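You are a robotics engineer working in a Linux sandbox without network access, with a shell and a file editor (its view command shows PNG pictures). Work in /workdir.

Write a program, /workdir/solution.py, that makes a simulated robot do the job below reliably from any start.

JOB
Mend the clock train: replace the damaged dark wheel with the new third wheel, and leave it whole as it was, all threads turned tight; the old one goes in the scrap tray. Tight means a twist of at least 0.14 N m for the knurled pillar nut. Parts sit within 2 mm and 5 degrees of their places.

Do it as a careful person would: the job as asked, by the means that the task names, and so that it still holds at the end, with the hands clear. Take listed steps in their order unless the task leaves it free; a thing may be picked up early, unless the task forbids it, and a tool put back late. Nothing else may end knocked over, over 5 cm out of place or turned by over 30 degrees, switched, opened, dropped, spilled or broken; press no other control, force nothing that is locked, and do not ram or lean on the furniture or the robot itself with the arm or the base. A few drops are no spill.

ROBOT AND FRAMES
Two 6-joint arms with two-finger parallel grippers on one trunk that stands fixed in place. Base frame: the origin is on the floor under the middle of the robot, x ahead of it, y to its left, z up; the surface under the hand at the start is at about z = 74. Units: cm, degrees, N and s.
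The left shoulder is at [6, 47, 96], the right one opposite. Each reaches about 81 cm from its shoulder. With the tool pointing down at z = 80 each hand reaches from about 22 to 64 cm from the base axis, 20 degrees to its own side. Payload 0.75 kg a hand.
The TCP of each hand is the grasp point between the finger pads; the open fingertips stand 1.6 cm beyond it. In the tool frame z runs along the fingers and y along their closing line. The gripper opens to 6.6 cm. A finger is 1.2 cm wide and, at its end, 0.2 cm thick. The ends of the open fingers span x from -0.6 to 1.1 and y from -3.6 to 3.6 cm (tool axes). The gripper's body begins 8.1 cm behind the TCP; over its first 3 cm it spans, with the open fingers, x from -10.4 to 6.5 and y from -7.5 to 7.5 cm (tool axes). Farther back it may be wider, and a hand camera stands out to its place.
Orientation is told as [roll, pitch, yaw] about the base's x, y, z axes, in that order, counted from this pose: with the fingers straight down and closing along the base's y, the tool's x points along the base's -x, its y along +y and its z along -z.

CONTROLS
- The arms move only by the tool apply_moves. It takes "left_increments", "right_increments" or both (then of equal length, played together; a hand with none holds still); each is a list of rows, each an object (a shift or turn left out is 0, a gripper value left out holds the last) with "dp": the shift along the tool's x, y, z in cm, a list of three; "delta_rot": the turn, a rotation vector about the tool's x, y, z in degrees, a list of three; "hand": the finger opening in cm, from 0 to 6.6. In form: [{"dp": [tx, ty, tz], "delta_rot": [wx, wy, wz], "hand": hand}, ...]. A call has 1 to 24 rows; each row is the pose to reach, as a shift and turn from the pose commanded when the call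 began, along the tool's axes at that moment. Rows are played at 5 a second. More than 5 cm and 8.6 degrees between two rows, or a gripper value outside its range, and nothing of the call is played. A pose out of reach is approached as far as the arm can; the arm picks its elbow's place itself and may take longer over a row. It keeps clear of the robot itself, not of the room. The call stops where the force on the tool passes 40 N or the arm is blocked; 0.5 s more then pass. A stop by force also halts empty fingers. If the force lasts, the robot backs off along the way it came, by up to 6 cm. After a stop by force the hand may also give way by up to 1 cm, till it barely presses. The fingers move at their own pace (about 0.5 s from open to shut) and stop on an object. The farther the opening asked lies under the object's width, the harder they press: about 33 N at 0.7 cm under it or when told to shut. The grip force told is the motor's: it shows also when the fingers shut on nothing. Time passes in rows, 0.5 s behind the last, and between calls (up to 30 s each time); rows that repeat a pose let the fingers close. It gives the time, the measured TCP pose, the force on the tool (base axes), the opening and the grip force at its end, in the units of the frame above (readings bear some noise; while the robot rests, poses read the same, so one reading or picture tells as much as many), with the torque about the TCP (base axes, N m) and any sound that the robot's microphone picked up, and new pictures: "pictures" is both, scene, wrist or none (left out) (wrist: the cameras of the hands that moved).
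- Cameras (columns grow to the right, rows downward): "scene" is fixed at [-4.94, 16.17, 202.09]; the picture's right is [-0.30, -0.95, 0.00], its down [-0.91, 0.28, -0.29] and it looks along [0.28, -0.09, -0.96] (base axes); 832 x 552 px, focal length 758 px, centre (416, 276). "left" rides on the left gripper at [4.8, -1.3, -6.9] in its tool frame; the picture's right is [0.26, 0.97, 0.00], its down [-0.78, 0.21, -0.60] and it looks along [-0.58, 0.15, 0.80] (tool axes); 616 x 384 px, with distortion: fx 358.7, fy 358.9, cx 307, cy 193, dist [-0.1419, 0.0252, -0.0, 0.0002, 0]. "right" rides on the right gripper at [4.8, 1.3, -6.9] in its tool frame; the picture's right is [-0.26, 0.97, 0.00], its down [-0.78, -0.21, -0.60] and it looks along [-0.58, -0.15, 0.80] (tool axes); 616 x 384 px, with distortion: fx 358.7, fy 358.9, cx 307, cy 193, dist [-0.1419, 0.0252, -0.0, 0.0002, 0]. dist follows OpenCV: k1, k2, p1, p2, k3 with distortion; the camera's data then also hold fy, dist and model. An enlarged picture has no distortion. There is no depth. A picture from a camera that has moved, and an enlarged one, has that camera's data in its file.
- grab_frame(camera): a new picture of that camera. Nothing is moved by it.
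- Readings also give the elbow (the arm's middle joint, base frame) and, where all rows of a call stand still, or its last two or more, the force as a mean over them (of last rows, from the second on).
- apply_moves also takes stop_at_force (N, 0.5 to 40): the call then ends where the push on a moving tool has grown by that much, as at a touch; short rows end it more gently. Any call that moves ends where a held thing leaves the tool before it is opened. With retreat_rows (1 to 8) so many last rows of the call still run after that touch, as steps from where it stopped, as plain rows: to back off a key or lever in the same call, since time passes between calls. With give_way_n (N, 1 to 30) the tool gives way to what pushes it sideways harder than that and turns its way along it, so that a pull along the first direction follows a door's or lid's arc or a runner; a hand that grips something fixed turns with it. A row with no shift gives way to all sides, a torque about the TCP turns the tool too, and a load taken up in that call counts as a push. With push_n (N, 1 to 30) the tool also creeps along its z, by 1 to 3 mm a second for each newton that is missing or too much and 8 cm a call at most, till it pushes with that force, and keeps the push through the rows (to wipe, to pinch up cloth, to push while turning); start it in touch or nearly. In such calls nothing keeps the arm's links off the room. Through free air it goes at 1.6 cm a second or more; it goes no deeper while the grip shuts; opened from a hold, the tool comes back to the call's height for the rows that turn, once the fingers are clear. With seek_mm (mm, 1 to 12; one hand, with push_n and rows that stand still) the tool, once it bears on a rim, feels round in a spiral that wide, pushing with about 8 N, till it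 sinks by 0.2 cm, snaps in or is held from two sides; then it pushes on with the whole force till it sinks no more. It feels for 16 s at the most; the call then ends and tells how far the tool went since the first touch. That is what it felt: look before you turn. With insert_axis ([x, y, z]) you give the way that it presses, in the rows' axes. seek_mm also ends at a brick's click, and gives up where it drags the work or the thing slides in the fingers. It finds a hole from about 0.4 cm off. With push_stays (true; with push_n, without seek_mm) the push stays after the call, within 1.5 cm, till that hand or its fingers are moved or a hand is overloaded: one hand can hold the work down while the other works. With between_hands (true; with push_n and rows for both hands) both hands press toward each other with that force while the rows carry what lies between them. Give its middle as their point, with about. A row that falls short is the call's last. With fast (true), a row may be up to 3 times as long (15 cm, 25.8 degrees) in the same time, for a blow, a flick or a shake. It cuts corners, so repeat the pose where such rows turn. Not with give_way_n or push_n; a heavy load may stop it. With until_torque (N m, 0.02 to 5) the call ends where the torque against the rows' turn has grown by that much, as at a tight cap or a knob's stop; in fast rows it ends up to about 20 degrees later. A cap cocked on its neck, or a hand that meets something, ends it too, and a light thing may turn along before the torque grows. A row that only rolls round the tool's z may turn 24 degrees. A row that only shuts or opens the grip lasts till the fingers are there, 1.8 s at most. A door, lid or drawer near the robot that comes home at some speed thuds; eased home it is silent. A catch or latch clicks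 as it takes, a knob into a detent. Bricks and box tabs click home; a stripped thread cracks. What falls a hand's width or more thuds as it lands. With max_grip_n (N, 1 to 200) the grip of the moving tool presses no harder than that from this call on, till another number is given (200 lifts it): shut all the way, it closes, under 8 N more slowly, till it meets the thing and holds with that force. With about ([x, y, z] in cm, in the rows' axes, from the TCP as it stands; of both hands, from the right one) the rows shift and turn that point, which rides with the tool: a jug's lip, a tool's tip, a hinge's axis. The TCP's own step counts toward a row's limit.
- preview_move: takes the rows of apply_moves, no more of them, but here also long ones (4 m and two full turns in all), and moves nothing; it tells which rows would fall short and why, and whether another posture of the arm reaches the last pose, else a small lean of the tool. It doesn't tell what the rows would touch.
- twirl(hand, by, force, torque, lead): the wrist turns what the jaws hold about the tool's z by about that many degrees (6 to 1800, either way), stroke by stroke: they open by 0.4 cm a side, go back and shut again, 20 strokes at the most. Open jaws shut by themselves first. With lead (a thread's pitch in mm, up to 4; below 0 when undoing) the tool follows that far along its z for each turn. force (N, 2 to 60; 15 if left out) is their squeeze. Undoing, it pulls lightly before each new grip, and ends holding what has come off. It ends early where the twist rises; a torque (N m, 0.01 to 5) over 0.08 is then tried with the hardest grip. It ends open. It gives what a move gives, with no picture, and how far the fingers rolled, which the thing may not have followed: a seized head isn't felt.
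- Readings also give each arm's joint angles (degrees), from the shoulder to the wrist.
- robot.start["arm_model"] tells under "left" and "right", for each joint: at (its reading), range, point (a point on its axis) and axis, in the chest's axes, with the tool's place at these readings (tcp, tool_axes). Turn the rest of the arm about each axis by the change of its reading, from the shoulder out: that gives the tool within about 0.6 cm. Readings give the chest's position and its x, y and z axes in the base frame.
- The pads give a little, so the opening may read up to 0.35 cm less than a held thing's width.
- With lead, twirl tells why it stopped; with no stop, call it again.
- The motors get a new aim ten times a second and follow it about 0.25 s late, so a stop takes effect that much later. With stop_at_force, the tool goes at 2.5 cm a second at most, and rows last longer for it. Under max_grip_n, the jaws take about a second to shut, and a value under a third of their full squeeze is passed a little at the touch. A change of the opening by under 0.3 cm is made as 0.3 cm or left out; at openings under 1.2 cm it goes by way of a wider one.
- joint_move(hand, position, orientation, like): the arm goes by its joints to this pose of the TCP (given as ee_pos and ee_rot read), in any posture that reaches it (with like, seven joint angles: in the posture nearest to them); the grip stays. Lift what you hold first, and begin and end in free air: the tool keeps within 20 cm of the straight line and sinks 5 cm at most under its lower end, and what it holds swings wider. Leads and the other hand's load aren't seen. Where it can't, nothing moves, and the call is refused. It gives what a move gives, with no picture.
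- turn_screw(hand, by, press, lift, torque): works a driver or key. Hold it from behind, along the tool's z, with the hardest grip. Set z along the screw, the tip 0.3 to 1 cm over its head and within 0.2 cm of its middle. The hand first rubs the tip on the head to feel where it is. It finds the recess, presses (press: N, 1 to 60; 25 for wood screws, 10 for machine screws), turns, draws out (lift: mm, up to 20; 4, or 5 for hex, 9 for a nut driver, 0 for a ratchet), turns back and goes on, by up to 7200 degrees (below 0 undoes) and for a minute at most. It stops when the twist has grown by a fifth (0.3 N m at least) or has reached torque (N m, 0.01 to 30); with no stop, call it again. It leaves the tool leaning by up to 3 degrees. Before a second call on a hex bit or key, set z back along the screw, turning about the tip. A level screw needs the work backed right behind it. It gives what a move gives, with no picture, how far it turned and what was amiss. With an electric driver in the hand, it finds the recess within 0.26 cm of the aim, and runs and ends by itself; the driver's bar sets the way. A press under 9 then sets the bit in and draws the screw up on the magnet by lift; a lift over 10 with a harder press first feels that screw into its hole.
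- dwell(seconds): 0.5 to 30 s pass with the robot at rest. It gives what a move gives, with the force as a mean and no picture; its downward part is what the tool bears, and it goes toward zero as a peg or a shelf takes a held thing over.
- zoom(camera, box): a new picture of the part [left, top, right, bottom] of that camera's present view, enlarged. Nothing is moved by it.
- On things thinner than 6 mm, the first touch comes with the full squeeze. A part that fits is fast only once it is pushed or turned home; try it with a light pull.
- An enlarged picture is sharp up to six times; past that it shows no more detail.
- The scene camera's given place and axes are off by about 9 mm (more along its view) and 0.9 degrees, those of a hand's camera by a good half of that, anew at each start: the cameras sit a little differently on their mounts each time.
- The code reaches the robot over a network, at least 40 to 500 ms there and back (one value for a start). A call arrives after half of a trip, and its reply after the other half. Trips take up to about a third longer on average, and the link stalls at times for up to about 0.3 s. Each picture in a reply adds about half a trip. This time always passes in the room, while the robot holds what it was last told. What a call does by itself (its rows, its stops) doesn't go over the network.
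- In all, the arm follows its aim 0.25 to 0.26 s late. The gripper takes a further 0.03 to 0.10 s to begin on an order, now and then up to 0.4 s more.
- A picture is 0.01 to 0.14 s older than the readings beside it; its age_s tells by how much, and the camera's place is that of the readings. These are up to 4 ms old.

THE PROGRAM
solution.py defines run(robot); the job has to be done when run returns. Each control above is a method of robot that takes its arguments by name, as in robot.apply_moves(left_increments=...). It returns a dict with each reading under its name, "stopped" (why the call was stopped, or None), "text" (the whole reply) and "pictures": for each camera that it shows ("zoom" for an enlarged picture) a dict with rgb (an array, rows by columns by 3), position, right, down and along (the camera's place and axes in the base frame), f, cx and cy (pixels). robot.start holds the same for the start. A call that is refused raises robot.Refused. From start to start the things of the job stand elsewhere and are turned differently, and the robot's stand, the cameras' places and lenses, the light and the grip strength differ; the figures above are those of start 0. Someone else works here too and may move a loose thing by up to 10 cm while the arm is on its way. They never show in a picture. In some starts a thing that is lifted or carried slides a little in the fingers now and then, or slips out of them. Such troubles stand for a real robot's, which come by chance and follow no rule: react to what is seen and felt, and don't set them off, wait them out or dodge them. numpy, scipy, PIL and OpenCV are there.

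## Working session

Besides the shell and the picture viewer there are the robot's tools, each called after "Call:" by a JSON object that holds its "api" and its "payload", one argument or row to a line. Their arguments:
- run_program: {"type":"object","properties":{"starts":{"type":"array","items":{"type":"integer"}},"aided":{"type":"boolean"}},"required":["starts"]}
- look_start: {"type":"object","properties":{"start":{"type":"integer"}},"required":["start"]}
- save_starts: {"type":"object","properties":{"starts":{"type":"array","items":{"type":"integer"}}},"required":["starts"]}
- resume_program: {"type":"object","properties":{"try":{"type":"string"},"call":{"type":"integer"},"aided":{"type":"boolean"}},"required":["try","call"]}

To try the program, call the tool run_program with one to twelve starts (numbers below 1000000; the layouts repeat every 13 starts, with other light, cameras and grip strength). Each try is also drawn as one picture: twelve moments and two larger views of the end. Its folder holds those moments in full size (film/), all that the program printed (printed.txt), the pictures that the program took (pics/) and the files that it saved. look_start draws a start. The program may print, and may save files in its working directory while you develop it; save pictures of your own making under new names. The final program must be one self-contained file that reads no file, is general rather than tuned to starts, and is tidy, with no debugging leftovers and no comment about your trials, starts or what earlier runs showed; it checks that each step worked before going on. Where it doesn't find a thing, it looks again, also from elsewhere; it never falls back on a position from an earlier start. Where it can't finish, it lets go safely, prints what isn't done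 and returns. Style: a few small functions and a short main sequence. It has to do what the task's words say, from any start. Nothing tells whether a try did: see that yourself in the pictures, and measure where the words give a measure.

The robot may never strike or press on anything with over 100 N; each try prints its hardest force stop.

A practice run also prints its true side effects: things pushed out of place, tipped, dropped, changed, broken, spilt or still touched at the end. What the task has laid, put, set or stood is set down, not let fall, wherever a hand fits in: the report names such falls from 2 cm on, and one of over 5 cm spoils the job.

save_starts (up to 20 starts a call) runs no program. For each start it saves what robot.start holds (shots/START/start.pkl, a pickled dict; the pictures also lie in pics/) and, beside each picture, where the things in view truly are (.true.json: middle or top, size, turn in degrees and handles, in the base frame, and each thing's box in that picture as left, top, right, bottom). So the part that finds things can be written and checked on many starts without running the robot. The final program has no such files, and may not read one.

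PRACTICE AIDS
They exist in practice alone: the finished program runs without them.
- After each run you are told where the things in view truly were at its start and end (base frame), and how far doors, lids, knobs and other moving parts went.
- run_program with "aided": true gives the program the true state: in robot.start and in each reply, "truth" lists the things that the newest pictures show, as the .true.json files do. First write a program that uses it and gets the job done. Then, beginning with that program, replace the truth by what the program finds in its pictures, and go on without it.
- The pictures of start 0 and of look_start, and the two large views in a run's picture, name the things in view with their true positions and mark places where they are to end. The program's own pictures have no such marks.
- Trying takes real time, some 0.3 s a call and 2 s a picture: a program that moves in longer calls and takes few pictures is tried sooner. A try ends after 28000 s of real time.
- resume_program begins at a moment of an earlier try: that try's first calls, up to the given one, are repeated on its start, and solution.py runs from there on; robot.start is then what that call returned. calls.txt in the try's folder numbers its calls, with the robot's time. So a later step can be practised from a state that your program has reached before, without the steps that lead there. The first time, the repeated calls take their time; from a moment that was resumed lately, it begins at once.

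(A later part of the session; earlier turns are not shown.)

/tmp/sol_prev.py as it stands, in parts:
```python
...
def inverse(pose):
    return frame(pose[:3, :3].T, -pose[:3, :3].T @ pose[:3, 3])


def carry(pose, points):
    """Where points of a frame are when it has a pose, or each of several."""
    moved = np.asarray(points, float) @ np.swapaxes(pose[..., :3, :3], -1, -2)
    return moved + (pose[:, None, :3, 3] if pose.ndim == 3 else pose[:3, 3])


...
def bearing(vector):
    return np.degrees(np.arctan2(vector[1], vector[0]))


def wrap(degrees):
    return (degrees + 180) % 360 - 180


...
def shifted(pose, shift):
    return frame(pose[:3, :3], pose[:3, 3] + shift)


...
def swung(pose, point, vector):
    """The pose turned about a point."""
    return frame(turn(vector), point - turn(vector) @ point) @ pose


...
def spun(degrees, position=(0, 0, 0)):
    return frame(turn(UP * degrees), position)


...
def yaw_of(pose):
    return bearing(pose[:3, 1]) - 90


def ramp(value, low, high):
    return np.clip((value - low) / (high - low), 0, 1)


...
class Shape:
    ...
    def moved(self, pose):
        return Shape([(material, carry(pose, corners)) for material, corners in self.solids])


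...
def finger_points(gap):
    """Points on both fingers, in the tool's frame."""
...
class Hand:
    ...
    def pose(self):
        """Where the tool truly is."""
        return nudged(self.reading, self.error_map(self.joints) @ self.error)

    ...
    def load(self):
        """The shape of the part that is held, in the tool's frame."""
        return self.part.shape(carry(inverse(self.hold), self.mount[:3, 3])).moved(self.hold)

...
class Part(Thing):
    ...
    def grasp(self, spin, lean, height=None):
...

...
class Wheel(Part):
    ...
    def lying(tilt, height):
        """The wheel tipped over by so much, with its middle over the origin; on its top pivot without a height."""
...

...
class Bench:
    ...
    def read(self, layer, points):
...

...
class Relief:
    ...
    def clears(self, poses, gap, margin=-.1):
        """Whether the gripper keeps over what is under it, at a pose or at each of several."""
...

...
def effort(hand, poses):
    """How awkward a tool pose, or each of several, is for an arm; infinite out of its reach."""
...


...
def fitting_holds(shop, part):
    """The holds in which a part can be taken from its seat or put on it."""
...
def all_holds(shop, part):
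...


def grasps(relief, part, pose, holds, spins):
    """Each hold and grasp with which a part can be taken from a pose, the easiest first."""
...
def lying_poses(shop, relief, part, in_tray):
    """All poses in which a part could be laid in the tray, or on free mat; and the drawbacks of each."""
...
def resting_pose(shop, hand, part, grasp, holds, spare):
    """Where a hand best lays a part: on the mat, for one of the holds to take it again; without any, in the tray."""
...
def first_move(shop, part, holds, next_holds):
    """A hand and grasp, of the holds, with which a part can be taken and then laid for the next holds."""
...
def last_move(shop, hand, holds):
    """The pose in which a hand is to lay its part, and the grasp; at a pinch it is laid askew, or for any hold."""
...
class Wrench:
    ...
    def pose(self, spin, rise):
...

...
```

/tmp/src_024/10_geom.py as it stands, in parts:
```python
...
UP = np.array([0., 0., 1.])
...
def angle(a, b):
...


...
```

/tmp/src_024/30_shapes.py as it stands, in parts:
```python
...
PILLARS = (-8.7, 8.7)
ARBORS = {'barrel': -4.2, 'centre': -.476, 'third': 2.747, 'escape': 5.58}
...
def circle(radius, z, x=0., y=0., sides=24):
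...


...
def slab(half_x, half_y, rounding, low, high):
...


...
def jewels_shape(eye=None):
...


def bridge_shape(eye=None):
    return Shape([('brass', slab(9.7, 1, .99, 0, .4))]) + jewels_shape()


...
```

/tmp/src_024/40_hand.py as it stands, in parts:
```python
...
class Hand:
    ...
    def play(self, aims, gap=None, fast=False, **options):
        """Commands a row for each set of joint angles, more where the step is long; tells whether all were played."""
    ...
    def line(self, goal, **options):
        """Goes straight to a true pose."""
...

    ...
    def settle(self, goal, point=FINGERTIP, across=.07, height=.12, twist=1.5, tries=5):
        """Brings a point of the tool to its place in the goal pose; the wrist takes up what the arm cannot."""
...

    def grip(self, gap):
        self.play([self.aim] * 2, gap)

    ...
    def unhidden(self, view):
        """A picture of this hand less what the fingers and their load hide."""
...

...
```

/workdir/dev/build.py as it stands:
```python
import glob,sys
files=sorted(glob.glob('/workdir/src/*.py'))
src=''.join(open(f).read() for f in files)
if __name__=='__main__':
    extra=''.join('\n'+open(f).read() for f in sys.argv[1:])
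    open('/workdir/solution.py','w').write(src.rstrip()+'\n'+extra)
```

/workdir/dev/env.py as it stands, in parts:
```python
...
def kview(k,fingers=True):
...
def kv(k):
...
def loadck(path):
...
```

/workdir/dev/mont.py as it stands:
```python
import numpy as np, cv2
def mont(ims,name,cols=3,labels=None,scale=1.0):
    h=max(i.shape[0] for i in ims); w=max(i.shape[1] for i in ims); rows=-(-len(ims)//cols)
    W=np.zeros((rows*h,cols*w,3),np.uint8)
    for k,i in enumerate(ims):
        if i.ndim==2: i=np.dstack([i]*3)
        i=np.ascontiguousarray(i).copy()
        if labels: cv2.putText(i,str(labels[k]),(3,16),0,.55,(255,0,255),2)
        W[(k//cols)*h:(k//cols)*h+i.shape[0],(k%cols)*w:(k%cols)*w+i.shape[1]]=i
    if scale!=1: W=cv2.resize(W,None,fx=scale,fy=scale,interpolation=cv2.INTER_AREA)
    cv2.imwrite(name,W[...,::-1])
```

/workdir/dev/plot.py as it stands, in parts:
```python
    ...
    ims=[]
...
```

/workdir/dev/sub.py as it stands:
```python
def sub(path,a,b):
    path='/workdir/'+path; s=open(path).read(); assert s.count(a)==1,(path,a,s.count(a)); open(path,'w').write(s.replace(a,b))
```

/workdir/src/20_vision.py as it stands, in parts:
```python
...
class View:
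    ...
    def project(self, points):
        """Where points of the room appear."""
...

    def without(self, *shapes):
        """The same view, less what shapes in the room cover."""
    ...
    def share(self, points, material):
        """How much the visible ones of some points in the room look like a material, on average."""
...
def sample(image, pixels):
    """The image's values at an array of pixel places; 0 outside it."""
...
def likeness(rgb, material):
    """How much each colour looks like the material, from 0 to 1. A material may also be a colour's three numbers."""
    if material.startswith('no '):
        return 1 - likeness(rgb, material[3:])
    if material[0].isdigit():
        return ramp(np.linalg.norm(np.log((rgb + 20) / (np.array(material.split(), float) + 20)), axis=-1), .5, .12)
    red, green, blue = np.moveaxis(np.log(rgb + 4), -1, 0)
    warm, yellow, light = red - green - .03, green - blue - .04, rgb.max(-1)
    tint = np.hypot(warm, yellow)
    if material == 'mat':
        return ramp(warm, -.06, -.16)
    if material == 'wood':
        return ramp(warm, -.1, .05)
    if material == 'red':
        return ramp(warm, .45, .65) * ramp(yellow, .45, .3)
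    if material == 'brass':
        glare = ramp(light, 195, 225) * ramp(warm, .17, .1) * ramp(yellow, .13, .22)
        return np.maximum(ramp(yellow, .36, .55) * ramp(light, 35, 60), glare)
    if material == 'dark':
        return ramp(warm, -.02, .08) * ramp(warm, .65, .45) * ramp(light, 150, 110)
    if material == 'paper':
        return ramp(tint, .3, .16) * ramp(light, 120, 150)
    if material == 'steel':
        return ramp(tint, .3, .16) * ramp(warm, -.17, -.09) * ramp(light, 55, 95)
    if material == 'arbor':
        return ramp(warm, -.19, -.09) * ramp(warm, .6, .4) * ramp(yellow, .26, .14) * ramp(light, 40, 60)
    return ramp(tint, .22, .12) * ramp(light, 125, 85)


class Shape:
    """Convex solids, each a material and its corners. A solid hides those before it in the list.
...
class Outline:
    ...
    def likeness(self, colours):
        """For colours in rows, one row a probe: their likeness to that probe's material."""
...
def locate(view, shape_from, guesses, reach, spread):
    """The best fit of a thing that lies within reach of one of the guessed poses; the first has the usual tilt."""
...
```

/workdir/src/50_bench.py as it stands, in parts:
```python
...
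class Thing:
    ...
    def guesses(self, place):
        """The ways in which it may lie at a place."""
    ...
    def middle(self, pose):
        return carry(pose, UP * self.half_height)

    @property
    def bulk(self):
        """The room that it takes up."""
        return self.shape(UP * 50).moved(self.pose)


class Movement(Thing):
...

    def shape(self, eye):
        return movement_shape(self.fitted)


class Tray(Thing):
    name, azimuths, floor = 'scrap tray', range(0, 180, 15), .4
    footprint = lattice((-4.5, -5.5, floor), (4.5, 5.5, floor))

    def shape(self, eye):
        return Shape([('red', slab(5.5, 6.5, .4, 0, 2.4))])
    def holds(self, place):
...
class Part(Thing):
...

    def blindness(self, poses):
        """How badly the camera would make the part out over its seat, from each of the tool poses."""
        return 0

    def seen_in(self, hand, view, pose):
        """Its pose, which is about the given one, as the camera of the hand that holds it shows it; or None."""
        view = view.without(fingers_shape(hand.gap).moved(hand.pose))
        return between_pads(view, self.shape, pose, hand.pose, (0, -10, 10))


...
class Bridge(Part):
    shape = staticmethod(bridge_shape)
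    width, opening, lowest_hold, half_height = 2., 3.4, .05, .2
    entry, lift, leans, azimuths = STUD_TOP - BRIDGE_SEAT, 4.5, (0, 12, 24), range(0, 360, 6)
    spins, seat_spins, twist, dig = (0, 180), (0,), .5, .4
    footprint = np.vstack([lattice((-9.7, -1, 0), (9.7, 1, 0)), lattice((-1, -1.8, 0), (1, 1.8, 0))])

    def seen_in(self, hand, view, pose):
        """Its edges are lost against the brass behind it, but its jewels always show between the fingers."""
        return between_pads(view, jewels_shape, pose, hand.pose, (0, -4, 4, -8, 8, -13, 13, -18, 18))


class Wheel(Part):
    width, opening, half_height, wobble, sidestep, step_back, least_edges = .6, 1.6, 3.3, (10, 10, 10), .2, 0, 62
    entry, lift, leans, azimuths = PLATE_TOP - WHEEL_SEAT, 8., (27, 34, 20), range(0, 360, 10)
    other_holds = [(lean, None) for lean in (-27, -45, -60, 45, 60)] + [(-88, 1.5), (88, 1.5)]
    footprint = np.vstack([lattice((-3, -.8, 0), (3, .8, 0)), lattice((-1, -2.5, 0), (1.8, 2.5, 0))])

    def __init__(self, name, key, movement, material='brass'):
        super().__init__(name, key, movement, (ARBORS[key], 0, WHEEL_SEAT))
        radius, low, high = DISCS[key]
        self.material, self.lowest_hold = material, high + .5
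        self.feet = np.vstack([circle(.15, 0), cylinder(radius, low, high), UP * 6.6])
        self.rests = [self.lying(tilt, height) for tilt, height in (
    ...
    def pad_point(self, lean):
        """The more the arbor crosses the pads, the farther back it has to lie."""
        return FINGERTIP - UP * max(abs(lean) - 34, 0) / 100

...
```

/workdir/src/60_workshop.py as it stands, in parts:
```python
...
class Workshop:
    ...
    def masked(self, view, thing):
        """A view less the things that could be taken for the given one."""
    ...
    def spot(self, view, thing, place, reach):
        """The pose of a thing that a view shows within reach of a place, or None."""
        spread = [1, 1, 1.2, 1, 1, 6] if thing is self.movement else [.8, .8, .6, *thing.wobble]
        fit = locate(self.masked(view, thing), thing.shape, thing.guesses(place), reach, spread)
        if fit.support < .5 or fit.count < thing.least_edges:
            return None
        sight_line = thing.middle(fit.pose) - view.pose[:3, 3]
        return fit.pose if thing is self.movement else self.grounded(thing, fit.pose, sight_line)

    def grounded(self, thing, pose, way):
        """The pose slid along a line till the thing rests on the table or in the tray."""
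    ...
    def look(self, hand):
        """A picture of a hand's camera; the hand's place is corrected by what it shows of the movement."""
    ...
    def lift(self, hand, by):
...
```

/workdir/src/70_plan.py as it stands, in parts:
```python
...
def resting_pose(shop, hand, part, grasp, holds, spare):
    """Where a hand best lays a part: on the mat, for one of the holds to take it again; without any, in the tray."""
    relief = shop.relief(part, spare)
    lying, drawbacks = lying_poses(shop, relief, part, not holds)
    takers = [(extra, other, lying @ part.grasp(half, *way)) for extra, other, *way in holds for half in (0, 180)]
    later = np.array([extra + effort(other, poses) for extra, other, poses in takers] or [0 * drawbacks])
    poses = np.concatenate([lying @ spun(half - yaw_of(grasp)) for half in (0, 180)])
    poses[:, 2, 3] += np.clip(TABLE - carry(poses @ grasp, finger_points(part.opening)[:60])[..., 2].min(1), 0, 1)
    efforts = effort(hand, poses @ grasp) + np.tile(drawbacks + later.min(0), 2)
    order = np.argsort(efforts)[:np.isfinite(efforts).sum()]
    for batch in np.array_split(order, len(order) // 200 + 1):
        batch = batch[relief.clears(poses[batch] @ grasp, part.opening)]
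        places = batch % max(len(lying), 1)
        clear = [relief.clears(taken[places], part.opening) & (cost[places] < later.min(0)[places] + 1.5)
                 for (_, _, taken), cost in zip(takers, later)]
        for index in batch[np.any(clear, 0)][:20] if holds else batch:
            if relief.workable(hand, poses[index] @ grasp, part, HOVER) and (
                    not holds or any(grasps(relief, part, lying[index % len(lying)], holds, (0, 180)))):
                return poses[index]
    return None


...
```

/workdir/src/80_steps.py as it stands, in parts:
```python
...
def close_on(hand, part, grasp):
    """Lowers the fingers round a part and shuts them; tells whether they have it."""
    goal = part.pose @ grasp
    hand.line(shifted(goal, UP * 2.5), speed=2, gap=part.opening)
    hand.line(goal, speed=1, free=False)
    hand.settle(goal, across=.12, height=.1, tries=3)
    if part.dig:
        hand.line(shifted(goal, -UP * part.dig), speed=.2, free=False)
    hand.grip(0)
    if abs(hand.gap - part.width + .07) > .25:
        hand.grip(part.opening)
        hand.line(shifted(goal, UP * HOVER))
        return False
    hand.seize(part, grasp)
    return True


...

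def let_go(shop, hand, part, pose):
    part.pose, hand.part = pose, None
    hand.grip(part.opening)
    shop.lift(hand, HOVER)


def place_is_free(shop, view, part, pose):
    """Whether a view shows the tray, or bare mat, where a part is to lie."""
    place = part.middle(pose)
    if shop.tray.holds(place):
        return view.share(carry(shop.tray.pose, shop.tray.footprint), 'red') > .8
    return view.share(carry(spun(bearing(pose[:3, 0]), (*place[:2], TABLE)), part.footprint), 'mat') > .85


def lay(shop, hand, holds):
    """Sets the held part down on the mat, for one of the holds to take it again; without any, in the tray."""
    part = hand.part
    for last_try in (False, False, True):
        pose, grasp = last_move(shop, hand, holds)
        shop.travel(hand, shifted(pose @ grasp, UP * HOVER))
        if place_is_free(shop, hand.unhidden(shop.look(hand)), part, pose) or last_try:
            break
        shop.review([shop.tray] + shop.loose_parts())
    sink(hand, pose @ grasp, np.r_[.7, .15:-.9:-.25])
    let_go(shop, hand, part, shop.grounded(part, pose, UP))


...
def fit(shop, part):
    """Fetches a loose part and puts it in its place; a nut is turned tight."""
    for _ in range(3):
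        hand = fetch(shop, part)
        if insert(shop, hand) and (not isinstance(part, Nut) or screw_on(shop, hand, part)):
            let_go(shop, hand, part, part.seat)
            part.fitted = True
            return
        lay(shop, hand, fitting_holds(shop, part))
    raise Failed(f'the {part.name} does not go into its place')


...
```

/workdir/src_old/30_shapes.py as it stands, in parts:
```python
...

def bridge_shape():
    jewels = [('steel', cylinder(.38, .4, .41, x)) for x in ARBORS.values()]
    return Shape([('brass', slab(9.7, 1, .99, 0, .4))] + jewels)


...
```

```bash
cd /workdir && awk '/== fit train/{f=1} /== fit second/{f=0} f' runs/028_start15/log.txt | grep -v "spot\|stay\|sight" | cut -c1-150 | sed 's/  */ /g;s/sup.*tilt \([0-9.]*\) err/tl \1 err/' | head -40; for s in 24 20 16 29; do awk '/== fit train/{f=1} /== fit second/{f=0} f' runs/028_start$s/log.txt | grep  "PECK" | cut -c1-150 | sed 's/  */ /g'; done; echo; for s in 15 17 29 18 14; do awk '/== fit new/{f=1} /== fit train/{f=0} f' runs/028_start$s/log.txt | grep  "PECK" | cut -c1-150 | sed 's/  */ /g'; done
```

```text
== fit train bridge t 551.0 14:55
 settle True [ 0.04 -0.1 0.06] [-0.1 0.12 -0.12] dt 1.0
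 gauge True [-0.08 0.01 -0.19 0.05 0.11 -0.01] at [0.51 0.01 1.53] tl 1.3 err(tool) [0.02 0.07 0.15] tilt 1
CHECKPOINT held2 call 323 t 565.6
 gauge True [ 0.01 0. -0.02 0.03 0.1 0.03] at [0.52 0.01 1.51] tl 0.4 err(tool) [-0.11 0.08 0.14] tilt 1
 gauge True [ 0.02 0.01 -0.04 0. 0.4 0.04] at [0.54 0.02 1.47] tl 0.9 err(tool) [-0.16 0.04 0.14] tilt 1
 settle True [ 0.03 0. -0.01] [-0.17 -0.28 -0.17] dt 3.5
 PECK k53 aim [0. 0. 0.] is [0.08 0.05 1.26] rise 1.26 err(tool) [-0.14 0.12 0.09] tilt 1
 gauge True [ 0.02 0.01 -0.04 0.02 1.27 0.12] at [0.56 0.03 1.43] tl 1.3 err(tool) [-0.14 0.04 0.15] tilt 1
 settle False [-0.03 -0.02 0.05] [-0.09 -0.09 -0.29] dt 5.5
 PECK k55 aim [-0.08 0.02 -0.09] is [-0.01 0.03 1.43] rise 1.52 err(tool) [-0.16 0.1 0.17] tilt 0
 gauge True [ 0.01 -0. -0. 0.03 1.24 0.13] at [0.57 0.03 1.42] tl 0.9 err(tool) [-0.17 0.06 0.22] tilt 1
 settle True [-0.01 -0.03 -0.03] [-0.29 -0.02 -0.05] dt 2.8
 PECK k57 aim [-0.2 0.02 -0.09] is [-0.63 0.13 1.48] rise 1.57 err(tool) [-0.12 0.06 0.12] tilt 0
 gauge True [ 0. -0. -0.04 -0.08 2.31 -0.22] at [0.57 0.02 1.38] tl 2.2 err(tool) [-0.11 0.05 0.12] tilt 1
 settle False [ 0.06 0.07 -0.03] [ 0.04 -0.21 0.01] dt 5.6
 PECK k59 aim [ 0.04 0.01 -0.09] is [-0.05 0. 1.45] rise 1.54 err(tool) [-0.1 0.07 0.19] tilt 0
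 gauge True [ 0.01 0. -0.01 -0.11 1.38 -0.05] at [0.58 0.02 1.37] tl 1.2 err(tool) [-0.06 0.04 0.16] tilt 0
 settle True [0.01 0.01 0.08] [-0.06 -0.06 0.23] dt 2.8
 PECK k61 aim [-0.08 -0.1 -0.09] is [-0.5 -0.07 1.49] rise 1.59 err(tool) [-0.17 0.07 0.16] tilt 0
 gauge True [-0. -0. -0. 0.05 2.12 -0.09] at [0.58 0.02 1.37] tl 1.4 err(tool) [-0.12 0.09 0.1 ] tilt 0
 settle False [-0.03 -0.14 -0.03] [-0.62 -0.16 0.26] dt 5.6
 PECK k63 aim [-0.08 0.14 -0.09] is [-0.14 0.13 1.53] rise 1.62 err(tool) [-0.02 0.06 0.14] tilt 0
 gauge True [ 0.02 0. -0.03 0.01 1.33 -0.16] at [0.6 0.02 1.34] tl 1.2 err(tool) [-0.11 0.03 0.12] tilt 0
 settle False [ 0.02 -0.07 0.07] [-0.09 0.03 0.23] dt 5.5
 PECK k65 aim [-0.3 -0.08 -0.09] is [-0.57 -0.06 1.45] rise 1.54 err(tool) [-0.18 0.01 0.13] tilt 0
 gauge True [ 0. 0. -0.03 0.08 1.9 0.08] at [0.6 0.03 1.31] tl 1.9 err(tool) [-0.11 -0. 0.09] tilt 1
 settle False [-0.05 -0.12 0.06] [-0.6 0.07 0.11] dt 6.0
 PECK k67 aim [ 0.14 0.11 -0.09] is [0.02 0.05 1.37] rise 1.46 err(tool) [-0.12 0.05 0.13] tilt 0
 gauge True [ 0.01 0. -0.02 0.05 1.4 0.16] at [0.61 0.03 1.3 ] tl 1.1 err(tool) [-0.16 0.1 0.13] tilt 0
 settle True [-0.02 0.04 0.08] [ 0.2 0.33 -0.23] dt 4.6
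 PECK k69 aim [-0.3 0.12 -0.09] is [-0.74 0.24 1.47] rise 1.56 err(tool) [-0.13 0.03 0.14] tilt 0
 gauge True [ 0.01 0. -0.02 -0.06 2.05 -0.15] at [0.62 0.03 1.28] tl 1.8 err(tool) [-0.11 0.07 0.16] tilt 1
 settle False [ 0.03 -0.11 0.05] [-0.32 -0.02 0.12] dt 5.8
 PECK k71 aim [ 0.14 -0.09 -0.09] is [ 0.15 -0.05 0.12] rise 0.21 err(tool) [-0.13 0.02 0.21] tilt 0
CHECKPOINT fit2 call 446 t 700.6
 PECK k40 aim [0. 0. 0.] is [0.02 0.07 1.3 ] rise 1.30 err(tool) [-0.1 0.07 0.12] tilt 0
 PECK k42 aim [-0.04 0.01 -0.05] is [0.04 0.05 0.1 ] rise 0.16 err(tool) [-0.01 0.05 0.11] tilt 0
 PECK k44 aim [0. 0. 0.] is [0.06 0. 0.53] rise 0.53 err(tool) [-0.06 0. 0.03] tilt 3
 PECK k46 aim [0. 0. 0.] is [ 0.05 -0.01 0.1 ] rise 0.10 err(tool) [-0.11 -0.08 0.11] tilt 0
 PECK k41 aim [0. 0. 0.] is [-0.03 0.03 -0. ] rise -0.00 err(tool) [-0.04 0.1 -0. ] tilt 0
 PECK k45 aim [0. 0. 0.] is [-0. 0.03 -0.03] rise -0.03 err(tool) [ 0.08 0.1 -0.03] tilt 0

 PECK k33 aim [0. 0. 0.] is [-0.08 -0.01 0.15] rise 0.15 err(tool) [0.09 0.08 0.13] tilt 1
 PECK k39 aim [0. 0. 0.] is [-0.04 0.16 0.59] rise 0.59 err(tool) [ 0.1 0.1 -0.08] tilt 4
 PECK k41 aim [-0. 0.01 -0.01] is [-0.24 0.1 0.6 ] rise 0.61 err(tool) [ 0.06 0.02 -0.04] tilt 4
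 PECK k43 aim [-0.06 0.11 -0.01] is [-0.32 0.16 0.59] rise 0.60 err(tool) [ 0.05 0.03 -0.05] tilt 4
 PECK k45 aim [ 0.06 -0.1 -0.01] is [-0.27 -0.1 0.59] rise 0.60 err(tool) [ 0.12 0.06 -0.1 ] tilt 2
 PECK k47 aim [-0.11 -0.05 -0.01] is [-0.08 0. 0.05] rise 0.05 err(tool) [ 0.21 0.02 -0.09] tilt 2
 PECK k81 aim [0. 0. 0.] is [0.06 0.17 0.1 ] rise 0.10 err(tool) [ 0.09 -0.01 0.06] tilt 3
 PECK k87 aim [0. 0. 0.] is [-0.03 0.26 0.56] rise 0.56 err(tool) [ 0.07 0.09 -0.09] tilt 3
 PECK k89 aim [-0.01 0.03 -0.04] is [-0.13 0.22 0.53] rise 0.57 err(tool) [ 0.17 0.12 -0.06] tilt 1
 PECK k91 aim [-0.04 0.15 -0.04] is [0.04 0.18 0.03] rise 0.07 err(tool) [ 0.13 0.16 -0.04] tilt 1
 PECK k29 aim [0. 0. 0.] is [-0.36 0.08 0.74] rise 0.74 err(tool) [ 0.08 -0.03 0.11] tilt 1
 PECK k31 aim [ 0.04 -0.12 0.14] is [ 0. -0.1 0.12] rise -0.01 err(tool) [ 0.05 -0.02 0.12] tilt 1
 PECK k37 aim [-0. 0. 0.] is [-0.4 0.07 0.58] rise 0.58 err(tool) [ 0.09 -0.1 -0.08] tilt 4
 PECK k39 aim [-0.01 0.02 -0.02] is [-0.12 0.1 0.03] rise 0.05 err(tool) [ 0.18 -0.02 -0.07] tilt 1
 PECK k30 aim [0. 0. 0.] is [0.14 0.03 0.18] rise 0.18 err(tool) [0.05 0.1 0.18] tilt 1
 PECK k36 aim [ 0. -0. 0.] is [-0.09 0.19 0.72] rise 0.72 err(tool) [0.13 0.02 0.06] tilt 3
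 PECK k38 aim [ 0.01 -0.11 0.12] is [-0.01 -0. 0.12] rise -0.00 err(tool) [0.12 0.09 0.06] tilt 1
 PECK k28 aim [0. 0. 0.] is [-0.16 0.08 0.84] rise 0.84 err(tool) [-0.01 -0.04 0.28] tilt 2
 PECK k30 aim [ 0.02 -0.2 0.24] is [ 0.08 -0.11 0.22] rise -0.02 err(tool) [-0.01 -0. 0.25] tilt 0
 PECK k36 aim [-0. 0. 0.] is [0.1 0.02 0.08] rise 0.08 err(tool) [ 0.13 -0.05 0.02] tilt 2
```

```bash
cd /workdir && cp -r src /tmp/src_028 && cat > dev/drop.py <<'E'
"""Planning only: a part dropped anywhere on the mat -> is there a way to a fitting hold? python3 dev/drop.py index rest n"""
exec(open('/workdir/dev/env.py').read())
idx,rest,n=map(int,sys.argv[1:4]); rng=np.random.default_rng(1); tot=[]
for s in (14,15,18,20,21,23,24,29):
    w=loadck(f'028_start{s}/scrap4'); part=w.parts[idx]; res=[]
    for h in w.hands: h.part=None
    relief=w.relief(part); free=w.bench.places[::4,::4][relief.room[::4,::4]>1]
    free=free[np.linalg.norm(free-w.movement.pose[:2,3],axis=1)<24]
    while len(res)<n:
        place=np.r_[free[rng.integers(len(free))],TABLE]; sp=spun(rng.uniform(0,360),place)
        if w.bench.read(relief.room,carry(sp,part.footprint)).min()<=0: continue
        part.pose=start=sp@part.rests[rest]; holds=fitting_holds(w,part); t=time.time(); moves=0
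        try:
            while moves<5:
                if any(o for spare in SPARES[1:] for o in grasps(w.relief(part,spare),part,part.pose,holds,part.spins)): break
                plan=first_move(w,part,all_holds(w,part),holds); hand,grasp=plan[:2]
                hand.part,hand.hold=part,inverse(grasp)
                try: pose,_=last_move(w,hand,holds)
                finally: hand.part=None
                part.pose=pose; moves+=1
        except Failed: moves=9
        res.append(moves)
        if moves>=5 and len(sys.argv)>4: print('   ',s,moves,place[:2],'az %.0f'%bearing(start[:3,2]),'%.1fs'%(time.time()-t))
    print(s,res); tot+=res
print(np.bincount(tot))
E
(time python3 dev/drop.py 5 1 12) 2>&1 | tail -13 & (python3 dev/drop.py 5 0 12 | tail -1) ; wait
```

```text
[35 47  0  0  0  0  0  0  0 14]
14 [1, 1, 1, 1, 1, 9, 9, 1, 1, 1, 1, 1]
15 [9, 9, 9, 9, 9, 9, 1, 9, 9, 9, 9, 9]
18 [9, 9, 1, 9, 9, 1, 1, 1, 9, 9, 9, 1]
20 [9, 1, 9, 9, 1, 9, 1, 1, 1, 9, 9, 9]
21 [1, 1, 9, 9, 9, 1, 1, 1, 9, 1, 1, 1]
23 [1, 9, 9, 9, 9, 1, 1, 9, 1, 9, 1, 9]
24 [9, 9, 1, 9, 9, 9, 9, 1, 9, 1, 1, 9]
29 [9, 1, 1, 9, 9, 1, 1, 1, 1, 9, 1, 9]
[ 0 45  0  0  0  0  0  0  0 51]

real	0m23.791s
user	0m23.326s
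sys	0m0.144s
```

```bash
cd /workdir && cat > /tmp/e.py <<'E'
exec(open('dev/sub.py').read())
sub('src/50_bench.py',"""[(lean, None) for lean in (-27, -45, -60, 45, 60)] + [(-88, 1.5), (88, 1.5)]""",
"""[(lean, None) for lean in (-27, -45, -60, 45, 60)] + [(way * lean, 1.5) for lean in (88, 105, 120) for way in (-1, 1)]""")
sub('src/50_bench.py',"max(abs(lean) - 34, 0) / 100","max(56 - abs(90 - abs(lean)), 0) / 100")
E
python3 /tmp/e.py; (python3 dev/drop.py 5 1 12 v | grep -v '^[0-9]' | tail -25 >/tmp/o1) & (python3 dev/drop.py 5 0 12 v | grep -v '^[0-9]' >/tmp/o0) ; wait; cat /tmp/o1 /tmp/o0
```

```text
    21 9 [48.  0.] az -22 0.5s
    21 9 [48.  0.] az 12 0.5s
    21 9 [44. -4.] az -89 0.8s
    21 9 [70. -6.] az 24 0.1s
    23 9 [43. -5.] az -63 0.8s
    23 9 [ 46. -28.] az 46 0.8s
    23 9 [ 55. -20.] az -70 0.3s
    23 9 [ 58. -16.] az -134 0.5s
    23 9 [51.  9.] az 13 0.7s
    23 9 [47. -1.] az -12 0.7s
    23 9 [53. 14.] az -19 0.5s
    24 9 [23.  8.] az -165 0.7s
    24 9 [ 23. -12.] az 126 1.4s
    24 9 [29.  8.] az -48 2.2s
    24 9 [29.  7.] az 141 1.6s
    24 9 [22. 11.] az 151 0.6s
    24 9 [22. 11.] az 142 0.7s
    24 9 [26.  9.] az -160 2.0s
    24 9 [24. 16.] az 113 1.1s
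    29 9 [55. 13.] az -70 0.6s
    29 9 [55. 12.] az -34 0.2s
    29 9 [ 64. -12.] az 95 0.2s
    29 9 [ 59. -17.] az 81 0.3s
    29 9 [43. -7.] az 26 0.9s
[ 0 47  0  0  0  0  0  0  0 49]
    15 9 [67. -9.] az 69 0.1s
    15 9 [70. -9.] az 170 0.1s
    15 9 [ 61. -16.] az 3 0.1s
    15 9 [74.  1.] az 54 0.1s
    15 9 [71. -6.] az -148 0.1s
    15 9 [73. -3.] az -41 0.1s
    15 9 [70. -2.] az 23 0.1s
    15 9 [69. -8.] az -63 0.1s
    20 9 [70. -7.] az -75 0.1s
    20 9 [ 66. -11.] az 109 0.1s
    20 9 [72. -7.] az -54 0.1s
    21 9 [70. -6.] az 24 0.1s
    23 9 [ 55. -20.] az -70 0.2s
    29 9 [ 64. -12.] az 95 0.1s
[35 47  0  0  0  0  0  0  0 14]
```

```bash
cd /workdir && cat > /tmp/a.py <<'E'
exec(open('/workdir/dev/env.py').read())
from collections import Counter
for s,x,y,az in ((24,29,8,-48),(23,53,14,-19),(29,43,-7,26),(23,46,-28,46)):
    w=loadck(f'028_start{s}/scrap4'); part=w.parts[5]; part.pose=spun(az,(x,y,74))@part.rests[1]; holds=fitting_holds(w,part)
    G=list(grasps(w.relief(part,0),part,part.pose,all_holds(w,part),part.spins))
    print(s,Counter((h[1].side[0],h[2]) for h,g in G))
    seen=set()
    for h,g in G:
        if h not in seen: seen.add(h); print('   ',h[1].side,h[2],resting_pose(w,h[1],part,g,holds,0) is not None, 'tilt %.0f'%angle((part.pose@g)[:3,2],-UP))
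print(GRIPPER_BODY.min(0),GRIPPER_BODY.max(0))
E
python3 /tmp/a.py; sed -n '/def tool_pose/,/^$/p;/def yaw_of/,/^$/p' src/10_geom.py
```

```text
24 Counter({('l', 120): 4, ('l', 105): 3, ('r', 105): 3, ('r', -105): 2, ('l', -105): 2, ('r', -120): 1, ('r', 120): 1, ('l', -120): 1})
    left 120 False tilt 8
    left 105 False tilt 23
    right -120 False tilt 15
    right -105 False tilt 26
    right 105 False tilt 23
    right 120 False tilt 15
    left -120 False tilt 15
    left -105 False tilt 26
23 Counter({('l', -120): 4, ('l', 120): 3})
    left 120 False tilt 15
    left -120 False tilt 8
29 Counter({('r', 120): 5, ('r', -120): 5, ('l', -120): 2, ('l', 120): 2, ('l', -105): 1, ('l', 105): 1, ('r', -105): 1})
    right 120 False tilt 8
    right -120 False tilt 8
    left -120 False tilt 26
    left -105 False tilt 35
    left 120 False tilt 26
    left 105 False tilt 35
    right -105 False tilt 26
23 Counter({('r', 120): 3, ('r', 105): 2, ('r', -120): 2, ('r', -105): 2})
    right 120 False tilt 8
    right 105 False tilt 23
    right -120 False tilt 8
    right -105 False tilt 23
[-10.4  -7.5 -24. ] [ 6.5  7.5 -6. ]
def tool_pose(position, yaw, lean, point=(0, 0, 0)):
    """A point of the tool is at the position, the closing line is level, and the fingers lean toward the yaw."""
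    rotation = turn(UP * yaw) @ turn([0, -lean, 0]) @ TOOL_DOWN
    return frame(rotation, position - rotation @ point)

def yaw_of(pose):
    return bearing(pose[:3, 1]) - 90
```

```bash
cd /workdir && cat > /tmp/a.py <<'E'
exec(open('/workdir/dev/env.py').read())
w=loadck(f'028_start24/scrap4'); part=w.parts[5]; relief=w.relief(part,0); lying,_=lying_poses(w,relief,part,False); h=w.hands[0]
print(len(lying))
for lean in (88,-88,105,-105,120,-120):
  g=part.grasp(0,lean,1.5)
  for half in (0,180):
    P=lying@spun(half-yaw_of(g))@g
    print(lean,half,'tilt %.0f'%angle(P[0][:3,2],-UP),'fing %.2f body %.2f'%(carry(P[0],finger_points(1.6))[:,2].min()-74,carry(P[0],GRIPPER_BODY)[:,2].min()-74),'clear',relief.clears(P,1.6).sum(),'reach',np.isfinite(effort(h,P)).sum())
E
python3 /tmp/a.py
```

```text
1324
88 0 tilt 28 fing 0.18 body 4.13 clear 264 reach 956
88 180 tilt 148 fing -6.96 body -23.36 clear 0 reach 555
-88 0 tilt 148 fing -7.29 body -22.56 clear 0 reach 545
-88 180 tilt 28 fing 0.18 body 5.30 clear 269 reach 956
105 0 tilt 45 fing 0.24 body 1.49 clear 2 reach 913
105 180 tilt 165 fing -7.53 body -24.93 clear 0 reach 472
-105 0 tilt 165 fing -7.68 body -24.53 clear 0 reach 462
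-105 180 tilt 45 fing 0.24 body 0.96 clear 0 reach 909
120 0 tilt 60 fing 0.32 body -0.91 clear 0 reach 855
120 180 tilt 180 fing -7.46 body -24.49 clear 0 reach 396
-120 0 tilt 180 fing -7.47 body -24.48 clear 0 reach 401
-120 180 tilt 60 fing 0.32 body -2.91 clear 0 reach 852
```

```bash
cd /workdir && cat > /tmp/e.py <<'E'
exec(open('dev/sub.py').read())
sub('src/50_bench.py','''    def blindness(self, poses):
        """How badly''','''    def tipping(self, grasp):
        """How it is turned from its usual rest as it is set down with a grasp."""
        return np.eye(4)

    def blindness(self, poses):
        """How badly''')
sub('src/50_bench.py','''    def blindness(self, poses):
        """Seen along''','''    def tipping(self, grasp):
        """Held from beyond its lower end, it is set on its rim, and tips into its rest by itself."""
        radius, low, _ = DISCS[self.key]
        return swung(np.eye(4), np.array([radius, 0, low]), (0, 20 * (grasp[2, 2] > .15), 0))

    def blindness(self, poses):
        """Seen along''')
sub('src/70_plan.py',"[lying @ spun(half - yaw_of(grasp)) for half","[lying @ part.tipping(grasp) @ spun(half - yaw_of(grasp)) for half")
sub('src/70_plan.py',"[..., 2].min(1), 0, 1)","[..., 2].min(1), 0, 1.7)")
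sub('dev/drop.py',"part.pose=pose; moves+=1","part.pose=pose if pose[2,2]>.4 or idx==3 and grasp[2,2]<.15 else spun(bearing(pose[:3,2]),(*part.middle(pose)[:2],74))@part.rests[0]; moves+=1")
E
python3 /tmp/e.py; (python3 dev/drop.py 5 1 12 v | grep -v '^[0-9]' | tail -25 >/tmp/o1) & (python3 dev/drop.py 3 1 12 v | grep -v '^[0-9]' | tail -12 >/tmp/o0) ; wait; cat /tmp/o1 /tmp/o0
```

```text
    15 9 [67. -9.] az 69 0.1s
    15 9 [70. -9.] az 170 0.1s
    15 9 [ 61. -16.] az 3 0.1s
    15 9 [74.  1.] az 54 0.1s
    15 9 [71. -6.] az -148 0.1s
    15 9 [73. -3.] az -41 0.1s
    15 9 [70. -2.] az 23 0.1s
    15 9 [69. -8.] az -63 0.1s
    20 9 [70. -7.] az -75 0.1s
    20 9 [ 66. -11.] az 109 0.2s
    20 9 [72. -7.] az -54 0.1s
    21 9 [48.  0.] az -22 0.5s
    21 9 [70. -6.] az 24 0.1s
    23 9 [53. 14.] az -19 0.4s
    29 9 [55. 12.] az -34 0.2s
    29 9 [ 64. -12.] az 95 0.2s
    29 9 [ 59. -17.] az 81 0.3s
[ 0 79  0  0  0  0  0  0  0 17]
    15 9 [ 67. -10.] az 69 0.1s
    15 9 [70. -9.] az 170 0.1s
    15 9 [74.  1.] az 54 0.1s
    15 9 [71. -7.] az -148 0.1s
    15 9 [73. -3.] az -41 0.1s
    15 9 [70. -3.] az 23 0.1s
    15 9 [69. -8.] az -63 0.1s
    20 9 [70. -8.] az -75 0.1s
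    20 9 [72. -7.] az -54 0.1s
    23 9 [51.  6.] az 144 0.2s
[ 0 86  0  0  0  0  0  0  0 10]
```

```bash
cd /workdir && cat > /tmp/e.py <<'E'
exec(open('dev/sub.py').read())
sub('src/50_bench.py',"grasp[2, 2] > .15","grasp[2, 2] > .1")
sub('src/20_vision.py',"""    if material == 'dark':""","""    if material == 'bright':
        return np.maximum(likeness(rgb, 'brass'), ramp(rgb[..., :2].min(-1), 200, 230))
    if material == 'dark':""")
sub('src/30_shapes.py',"""def bridge_shape(eye=None):
    return Shape([('brass', slab(9.7, 1, .99, 0, .4))]) + jewels_shape()
""","""def bridge_shape():
    return Shape([('bright', slab(9.7, 1, .99, 0, .4))]) + jewels_shape()
""")
sub('src/50_bench.py',"""    shape = staticmethod(bridge_shape)
    width, opening, lowest_hold, half_height = 2., 3.4, .05, .2
""","""    HOLES = [(.17, x) for x in ARBORS.values()] + [(.33, x) for x in PILLARS]
    width, opening, lowest_hold, half_height = 2., 3.4, .05, .2
""")
sub('src/50_bench.py','''    def seen_in(self, hand, view, pose):
        """Its edges''','''    def shape(self, eye):
        return bridge_shape() + Shape([('no bright', circle(radius, .4, x)) for radius, x in self.HOLES])

    def tallies(self, view, pose):
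        """Its long edges fit anywhere along it, so each of its holes in view has to be dark."""
        return max(view.share(carry(pose, circle(.06, .4, x)), 'bright') for _, x in self.HOLES) < .5

    def seen_in(self, hand, view, pose):
        """Its edges''')
E
python3 /tmp/e.py; cat > dev/btest.py <<'E'
exec(open('/workdir/dev/env.py').read())
import os
B=Bridge.__new__(Bridge)
for d in sorted(glob.glob('/workdir/runs/02[48]_start*')+glob.glob('/workdir/runs/03*_start*')):
    if not os.path.exists(d+'/take_out1.ck'): continue
    w=loadck(d.split('/')[-1]+'/take_out1'); 
    for f in sorted(glob.glob(d+'/k*_spot.pkl')):
        k=pickle.load(open(f,'rb'))
        if k['name']!='train bridge': continue
        T=[t for t in k['truth'] if t['name']=='train bridge']
        if not T or np.linalg.norm(np.array(T[0]['centre'])[:2]-k['place'][:2])>9: continue
        v=kv(k); v=v.without(Shape([s for S in k['others'] for s in S if s[0] not in('wood','red')]))
        fit=locate(v,B.shape,B.guesses(k['place']),4,[.8,.8,.6,1,1,8])
        sh=[v.share(carry(fit.pose,circle(.06,.4,x)),'bright') if sample(v.valid,v.project(carry(fit.pose,np.array([[x,0,.4]]))))[0] else -1 for _,x in B.HOLES]
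        print(d[-11:],f[-13:-9],'scene' if v.pose[2,3]>150 else 'hand ',(B.middle(fit.pose)-T[0]['centre'])[:2].round(1),'%4.0f'%wrap(bearing(fit.pose[:3,0])-T[0]['yaw']),'sup %.2f n %3d'%(fit.support,fit.count),np.round(sh,1))
E
python3 dev/btest.py
```

```text
024_start13 k024 scene [-0.1  0.2]    0 sup 0.84 n 305 [0. 0. 0. 0. 0. 0.]
024_start13 k047 hand  [-0.1  0.2]    1 sup 0.84 n 218 [ 0.  0.  0. -1.  0. -1.]
024_start14 k024 scene [0.4 0.4]    0 sup 0.92 n 338 [0. 0. 0. 0. 0. 0.]
024_start15 k025 scene [2. 1.]   -1 sup 0.98 n 353 [0. 0. 0. 0. 0. 0.]
024_start16 k025 scene [-1.5  0.5]    0 sup 0.79 n 285 [0. 0. 0. 0. 0. 0.]
024_start19 k024 scene [-1.5  0.3]    0 sup 0.93 n 339 [0. 0. 0. 0. 0. 0.]
024_start19 k041 hand  [-1.6  0.4]    0 sup 0.78 n 208 [-1.  0.  0.  0. -1.  0.]
024_start20 k025 scene [1.4 0.3]   -1 sup 0.99 n 368 [0. 0. 0. 0. 0. 0.]
024_start21 k025 scene [-0.1  0.8]   -0 sup 0.82 n 302 [0.  0.  0.  0.  0.3 0. ]
024_start21 k026 scene [-0.1  0.8]   -0 sup 0.82 n 302 [0.  0.  0.  0.  0.2 0. ]
024_start21 k027 scene [-3.8 -2.8]  180 sup 0.46 n 168 [1. 0. 1. 0. 0. 1.]
024_start21 k032 scene [-0.1  0.9]   -0 sup 0.82 n 301 [0.  0.  0.  0.  0.2 0. ]
024_start21 k035 hand  [-0.1  0.8]   -0 sup 0.84 n 100 [-1. -1.  0.  0. -1.  0.]
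024_start22 k027 scene [-1.2 -2. ]    1 sup 0.96 n 347 [0. 0. 0. 0. 0. 0.]
024_start22 k044 hand  [-1.2 -2. ]    1 sup 0.85 n 209 [ 0.  0. -1. -1.  0. -1.]
024_start23 k025 scene [0.4 0.8]   -0 sup 0.95 n 340 [0.1 0.  0.  0.  0.  0. ]
024_start25 k024 scene [-1.3 -0.6]   -1 sup 0.88 n 301 [0. 0. 0. 0. 0. 0.]
024_start25 k057 hand  [-1.5 -0.4]   -1 sup 0.78 n 209 [-1.  0.  0.  0. -1.  0.]
028_start14 k038 hand  [0.3 0.5]    0 sup 0.79 n 216 [-1.  0.  0.  0. -1.  0.]
028_start15 k049 hand  [2. 1.]   -1 sup 0.77 n 198 [ 0.  0.  0. -1.  0. -1.]
028_start16 k037 hand  [-1.8  0.5]   -0 sup 0.80 n 202 [ 0.  0.  0. -1.  0. -1.]
028_start17 k025 scene [-0.9 -1.8]    0 sup 0.88 n 317 [0.  0.  0.  0.  0.8 0. ]
028_start17 k026 scene [-0.9 -1.8]    0 sup 0.88 n 318 [0.  0.  0.  0.  0.7 0. ]
028_start17 k027 scene [ 0.5 -1.8] -180 sup 0.62 n 225 [0.  1.  1.  0.  0.  0.7]
028_start17 k035 hand  [-0.9 -1.4]   -0 sup 0.77 n  41 [-1.  -1.  -1.  -1.   0.9 -1. ]
028_start17 k036 hand  [-1.  -1.1]    1 sup 0.77 n  41 [-1.  -1.  -1.  -1.   0.8 -1. ]
028_start17 k037 hand  [-0.9 -1.9]   -0 sup 0.74 n  26 [-1. -1. -1. -1.  0. -1.]
028_start17 k051 scene [-0.9 -1.8]    0 sup 0.88 n 318 [0.  0.  0.  0.  0.9 0. ]
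028_start17 k052 scene [-0.9 -1.8]    0 sup 0.88 n 318 [0.  0.  0.  0.  0.8 0. ]
028_start17 k053 scene [ 0.5 -1.8] -180 sup 0.62 n 225 [0.  1.  1.  0.  0.  0.7]
028_start17 k061 hand  [-0.9 -2. ]   -3 sup 0.71 n  40 [-1. -1. -1. -1.  1. -1.]
028_start17 k062 hand  [-1.  -1.4]   -0 sup 0.77 n  42 [-1. -1. -1. -1.  1. -1.]
028_start17 k063 hand  [-0.9 -2. ]  180 sup 0.74 n  25 [-1.  -1.  -1.  -1.  -1.   0.1]
028_start17 k093 hand  [-4.8 -1.9]    0 sup 0.64 n 195 [ 1.   0.8  0.   0.1 -1.   0. ]
028_start17 k118 hand  [-4.4 -1.7]   -0 sup 0.69 n 217 [ 1.   0.6  0.   0.4 -1.   0. ]
028_start17 k143 hand  [-1.1 -5.5]   -0 sup 0.54 n 126 [ 1.  0. -1. -1.  0. -1.]
028_start18 k040 hand  [-1.4 -1.5]    1 sup 0.78 n 210 [ 0.  0.  0.  0. -1.  0.]
028_start20 k037 hand  [1.4 0.3]   -1 sup 0.79 n 218 [ 0.  0.  0. -1.  0. -1.]
028_start20 k038 scene [1.4 0.3]   -0 sup 0.98 n 362 [0. 0. 0. 0. 0. 0.]
028_start20 k040 hand  [1.3 0.2]   -0 sup 0.79 n 213 [ 0.  0.  0. -1.  0. -1.]
028_start21 k041 hand  [-0.1  0.8]   -0 sup 0.78 n 213 [ 0.  0.  0. -1.  0. -1.]
028_start22 k039 hand  [-1.2 -2.1]    1 sup 0.83 n 211 [ 0.  0.  0. -1.  0. -1.]
028_start24 k036 hand  [-0.6 -1.2]    1 sup 0.77 n 194 [ 0.  0.  0. -1.  0. -1.]
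028_start29 k041 hand  [ 0.5 -0.5]    0 sup 0.78 n 204 [ 0.  0.  0. -1.  0. -1.]
```

```bash
cd /workdir && cat > /tmp/e.py <<'E'
exec(open('dev/sub.py').read())
sub('src/50_bench.py',"""    HOLES = [(.17, x) for x in ARBORS.values()] + [(.33, x) for x in PILLARS]
""","")
sub('src/50_bench.py',"circle(radius, .4, x)) for radius, x in self.HOLES])","circle(.17, .4, x)) for x in ARBORS.values()])")
sub('src/50_bench.py','''so each of its holes in view has to be dark."""
        return max(view.share(carry(pose, circle(.06, .4, x)), 'bright') for _, x in self.HOLES) < .5''','''so the hole of each jewel in view has to be dark."""
        return max(view.share(carry(pose, circle(.06, .4, x)), 'bright') for x in ARBORS.values()) < .5''')
sub('src/50_bench.py','''        return carry(pose, UP * self.half_height)

''','''        return carry(pose, UP * self.half_height)

    def tallies(self, view, pose):
        """Whether a view bears out a pose in which its outline fits."""
        return True

''')
sub('src/60_workshop.py',"fit.count < thing.least_edges:","fit.count < thing.least_edges or not thing.tallies(view, fit.pose):")
sub('src/60_workshop.py',"""        fit = locate(self.masked(view, thing), thing.shape""","""        view = self.masked(view, thing)
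        fit = locate(view, thing.shape""")
sub('dev/btest.py',"for _,x in B.HOLES]","for x in ARBORS.values()]")
# tray check, gentler release
sub('src/80_steps.py',"shop.tray.footprint), 'red') > .8","shop.tray.footprint), 'red') > .5")
sub('src/80_steps.py','''def let_go(shop, hand, part, pose):
    part.pose, hand.part = pose, None
    hand.grip(part.opening)
    shop.lift(hand, HOVER)
''','''def let_go(shop, hand, part, pose, gap):
    part.pose, hand.part = pose, None
    hand.relax()
    hand.grip(gap)
    shop.lift(hand, HOVER)
''')
sub('src/80_steps.py','''    let_go(shop, hand, part, shop.grounded(part, pose, UP))
''','''    let_go(shop, hand, part, shop.grounded(part, pose, UP), max(part.opening, 3))
    seen = shop.spot(hand.unhidden(shop.look(hand)), part, part.middle(part.pose), 4)
    part.pose = part.pose if seen is None else seen
''')
sub('src/80_steps.py',"let_go(shop, hand, part, part.seat)","let_go(shop, hand, part, part.seat, part.opening)")
sub('src/40_hand.py','''    def grip(self, gap):''','''    def relax(self):
        """Stops pressing on what the tool touches."""
        self.play([self.joints + self.lag.mean(0)])

    def grip(self, gap):''')
sub('src/80_steps.py','''    goal = part.pose @ grasp
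    hand.line(shifted(goal, UP * 2.5), speed=2, gap=part.opening)
    hand.line(goal, speed=1, free=False)
    hand.settle(goal, across=.12, height=.1, tries=3)
    if part.dig:
''','''    goal = shifted(part.pose @ grasp, -UP * part.dig * part.fitted)
    hand.line(shifted(goal, UP * 2.5), speed=2, gap=part.opening)
    hand.line(goal, speed=1, free=False)
    hand.settle(goal, across=.12, height=.1, tries=3)
    if part.dig and not part.fitted:
''')
E
python3 /tmp/e.py; python3 dev/btest.py | grep "start17\|024_start21"; cat > /tmp/a.py <<'E'
exec(open('/workdir/dev/env.py').read())
for d in sorted(glob.glob('/workdir/runs/028_start*/take_out3.ck')):
    r=d.split('/')[-2]; w=loadck(r+'/take_out3'); o=[]
    for f in sorted(glob.glob(f'/workdir/runs/{r}/k*_look.pkl')):
        k=pickle.load(open(f,'rb'))
        if k['part']=='damaged wheel' and w.tray.holds(carry(k['pose']@k['hold'],UP*3.3)):
            h=w.hands[0]; v=kview(k); P=k['pose']@k['hold']; v=v.without(w.parts[4].shape(carry(inverse(P),v.pose[:3,3])).moved(P))
            o.append([round(v.share(carry(shifted(w.tray.pose,np.array(dd)),w.tray.footprint),'red'),2) for dd in ((0,0,0),(4,0,0),(-4,0,0),(0,4,0),(0,-4,0))])
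    print(r,o[:1])
E
python3 /tmp/a.py
```

```text
024_start21 k025 scene [-0.1  0.9]   -0 sup 0.81 n 271 [0. 0. 0. 0.]
024_start21 k026 scene [-0.1  0.8]   -0 sup 0.81 n 271 [0. 0. 0. 0.]
024_start21 k027 scene [-3.8 -2.8]  180 sup 0.50 n 168 [1. 0. 1. 0.]
024_start21 k032 scene [-0.1  0.9]   -0 sup 0.81 n 273 [0. 0. 0. 0.]
024_start21 k035 hand  [-0.1  0.8]   -0 sup 0.92 n  94 [-1. -1.  0.  0.]
028_start17 k025 scene [-0.9 -1.8]    0 sup 0.88 n 290 [0. 0. 0. 0.]
028_start17 k026 scene [-0.9 -1.8]    0 sup 0.88 n 290 [0. 0. 0. 0.]
028_start17 k027 scene [ 0.4 -1.8] -180 sup 0.64 n 214 [0. 1. 1. 0.]
028_start17 k035 hand  [-0.9 -1.4]    0 sup 1.00 n  37 [-1 -1 -1 -1]
028_start17 k036 hand  [-0.9 -1.4]   -0 sup 1.00 n  37 [-1 -1 -1 -1]
028_start17 k037 hand  [-1.  -1.9]   -0 sup 0.89 n  17 [-1 -1 -1 -1]
028_start17 k051 scene [-0.9 -1.8]    0 sup 0.88 n 290 [0. 0. 0. 0.]
028_start17 k052 scene [-0.9 -1.8]    0 sup 0.88 n 290 [0. 0. 0. 0.]
028_start17 k053 scene [ 0.4 -1.8] -180 sup 0.64 n 214 [0. 1. 1. 0.]
028_start17 k061 hand  [-0.9 -1.3]    0 sup 1.00 n  39 [-1 -1 -1 -1]
028_start17 k062 hand  [-0.9 -1.3]    0 sup 1.00 n  39 [-1 -1 -1 -1]
028_start17 k063 hand  [-4.1 -2.6]  173 sup 0.28 n  21 [-1.  -1.  -1.   0.1]
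028_start17 k093 hand  [-6.2 -1.9] -180 sup 0.69 n 174 [ 0.  0.  1. -1.]
028_start17 k118 hand  [-5.7 -1.7]  180 sup 0.77 n 196 [ 0.  0.  1. -1.]
028_start17 k143 hand  [-1.1 -5.5]   -0 sup 0.58 n 126 [ 1.  0. -1. -1.]
028_start14 [[np.float64(1.0), np.float64(1.0), np.float64(1.0), np.float64(0.52), np.float64(0.48)]]
028_start15 [[np.float64(0.94), np.float64(0.66), np.float64(0.7), np.float64(0.87), np.float64(0.86)]]
028_start16 [[np.float64(0.93), np.float64(0.65), np.float64(0.71), np.float32(0.0), np.float64(0.83)]]
028_start17 [[np.float64(0.8), np.float64(0.6), np.float64(0.55), np.float64(0.78), np.float64(0.92)]]
028_start18 [[np.float64(0.99), np.float64(0.95), np.float64(0.77), np.float64(0.72), np.float64(0.67)]]
028_start20 [[np.float64(0.99), np.float64(0.68), np.float64(0.74), np.float64(0.82), np.float64(0.67)]]
028_start21 [[np.float64(0.96), np.float64(0.64), np.float64(0.71), np.float64(0.74), np.float64(0.82)]]
028_start22 [[np.float64(0.84), np.float64(0.66), np.float64(0.73), np.float64(0.7), np.float64(0.57)]]
028_start23 [[np.float64(0.9), np.float64(0.65), np.float64(0.65), np.float64(0.94), np.float64(0.83)]]
028_start24 [[np.float64(1.0), np.float64(1.0), np.float64(1.0), np.float64(0.57), np.float64(0.56)]]
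028_start29 [[np.float64(0.97), np.float64(0.66), np.float64(0.69), np.float32(0.0), np.float64(0.83)]]
```

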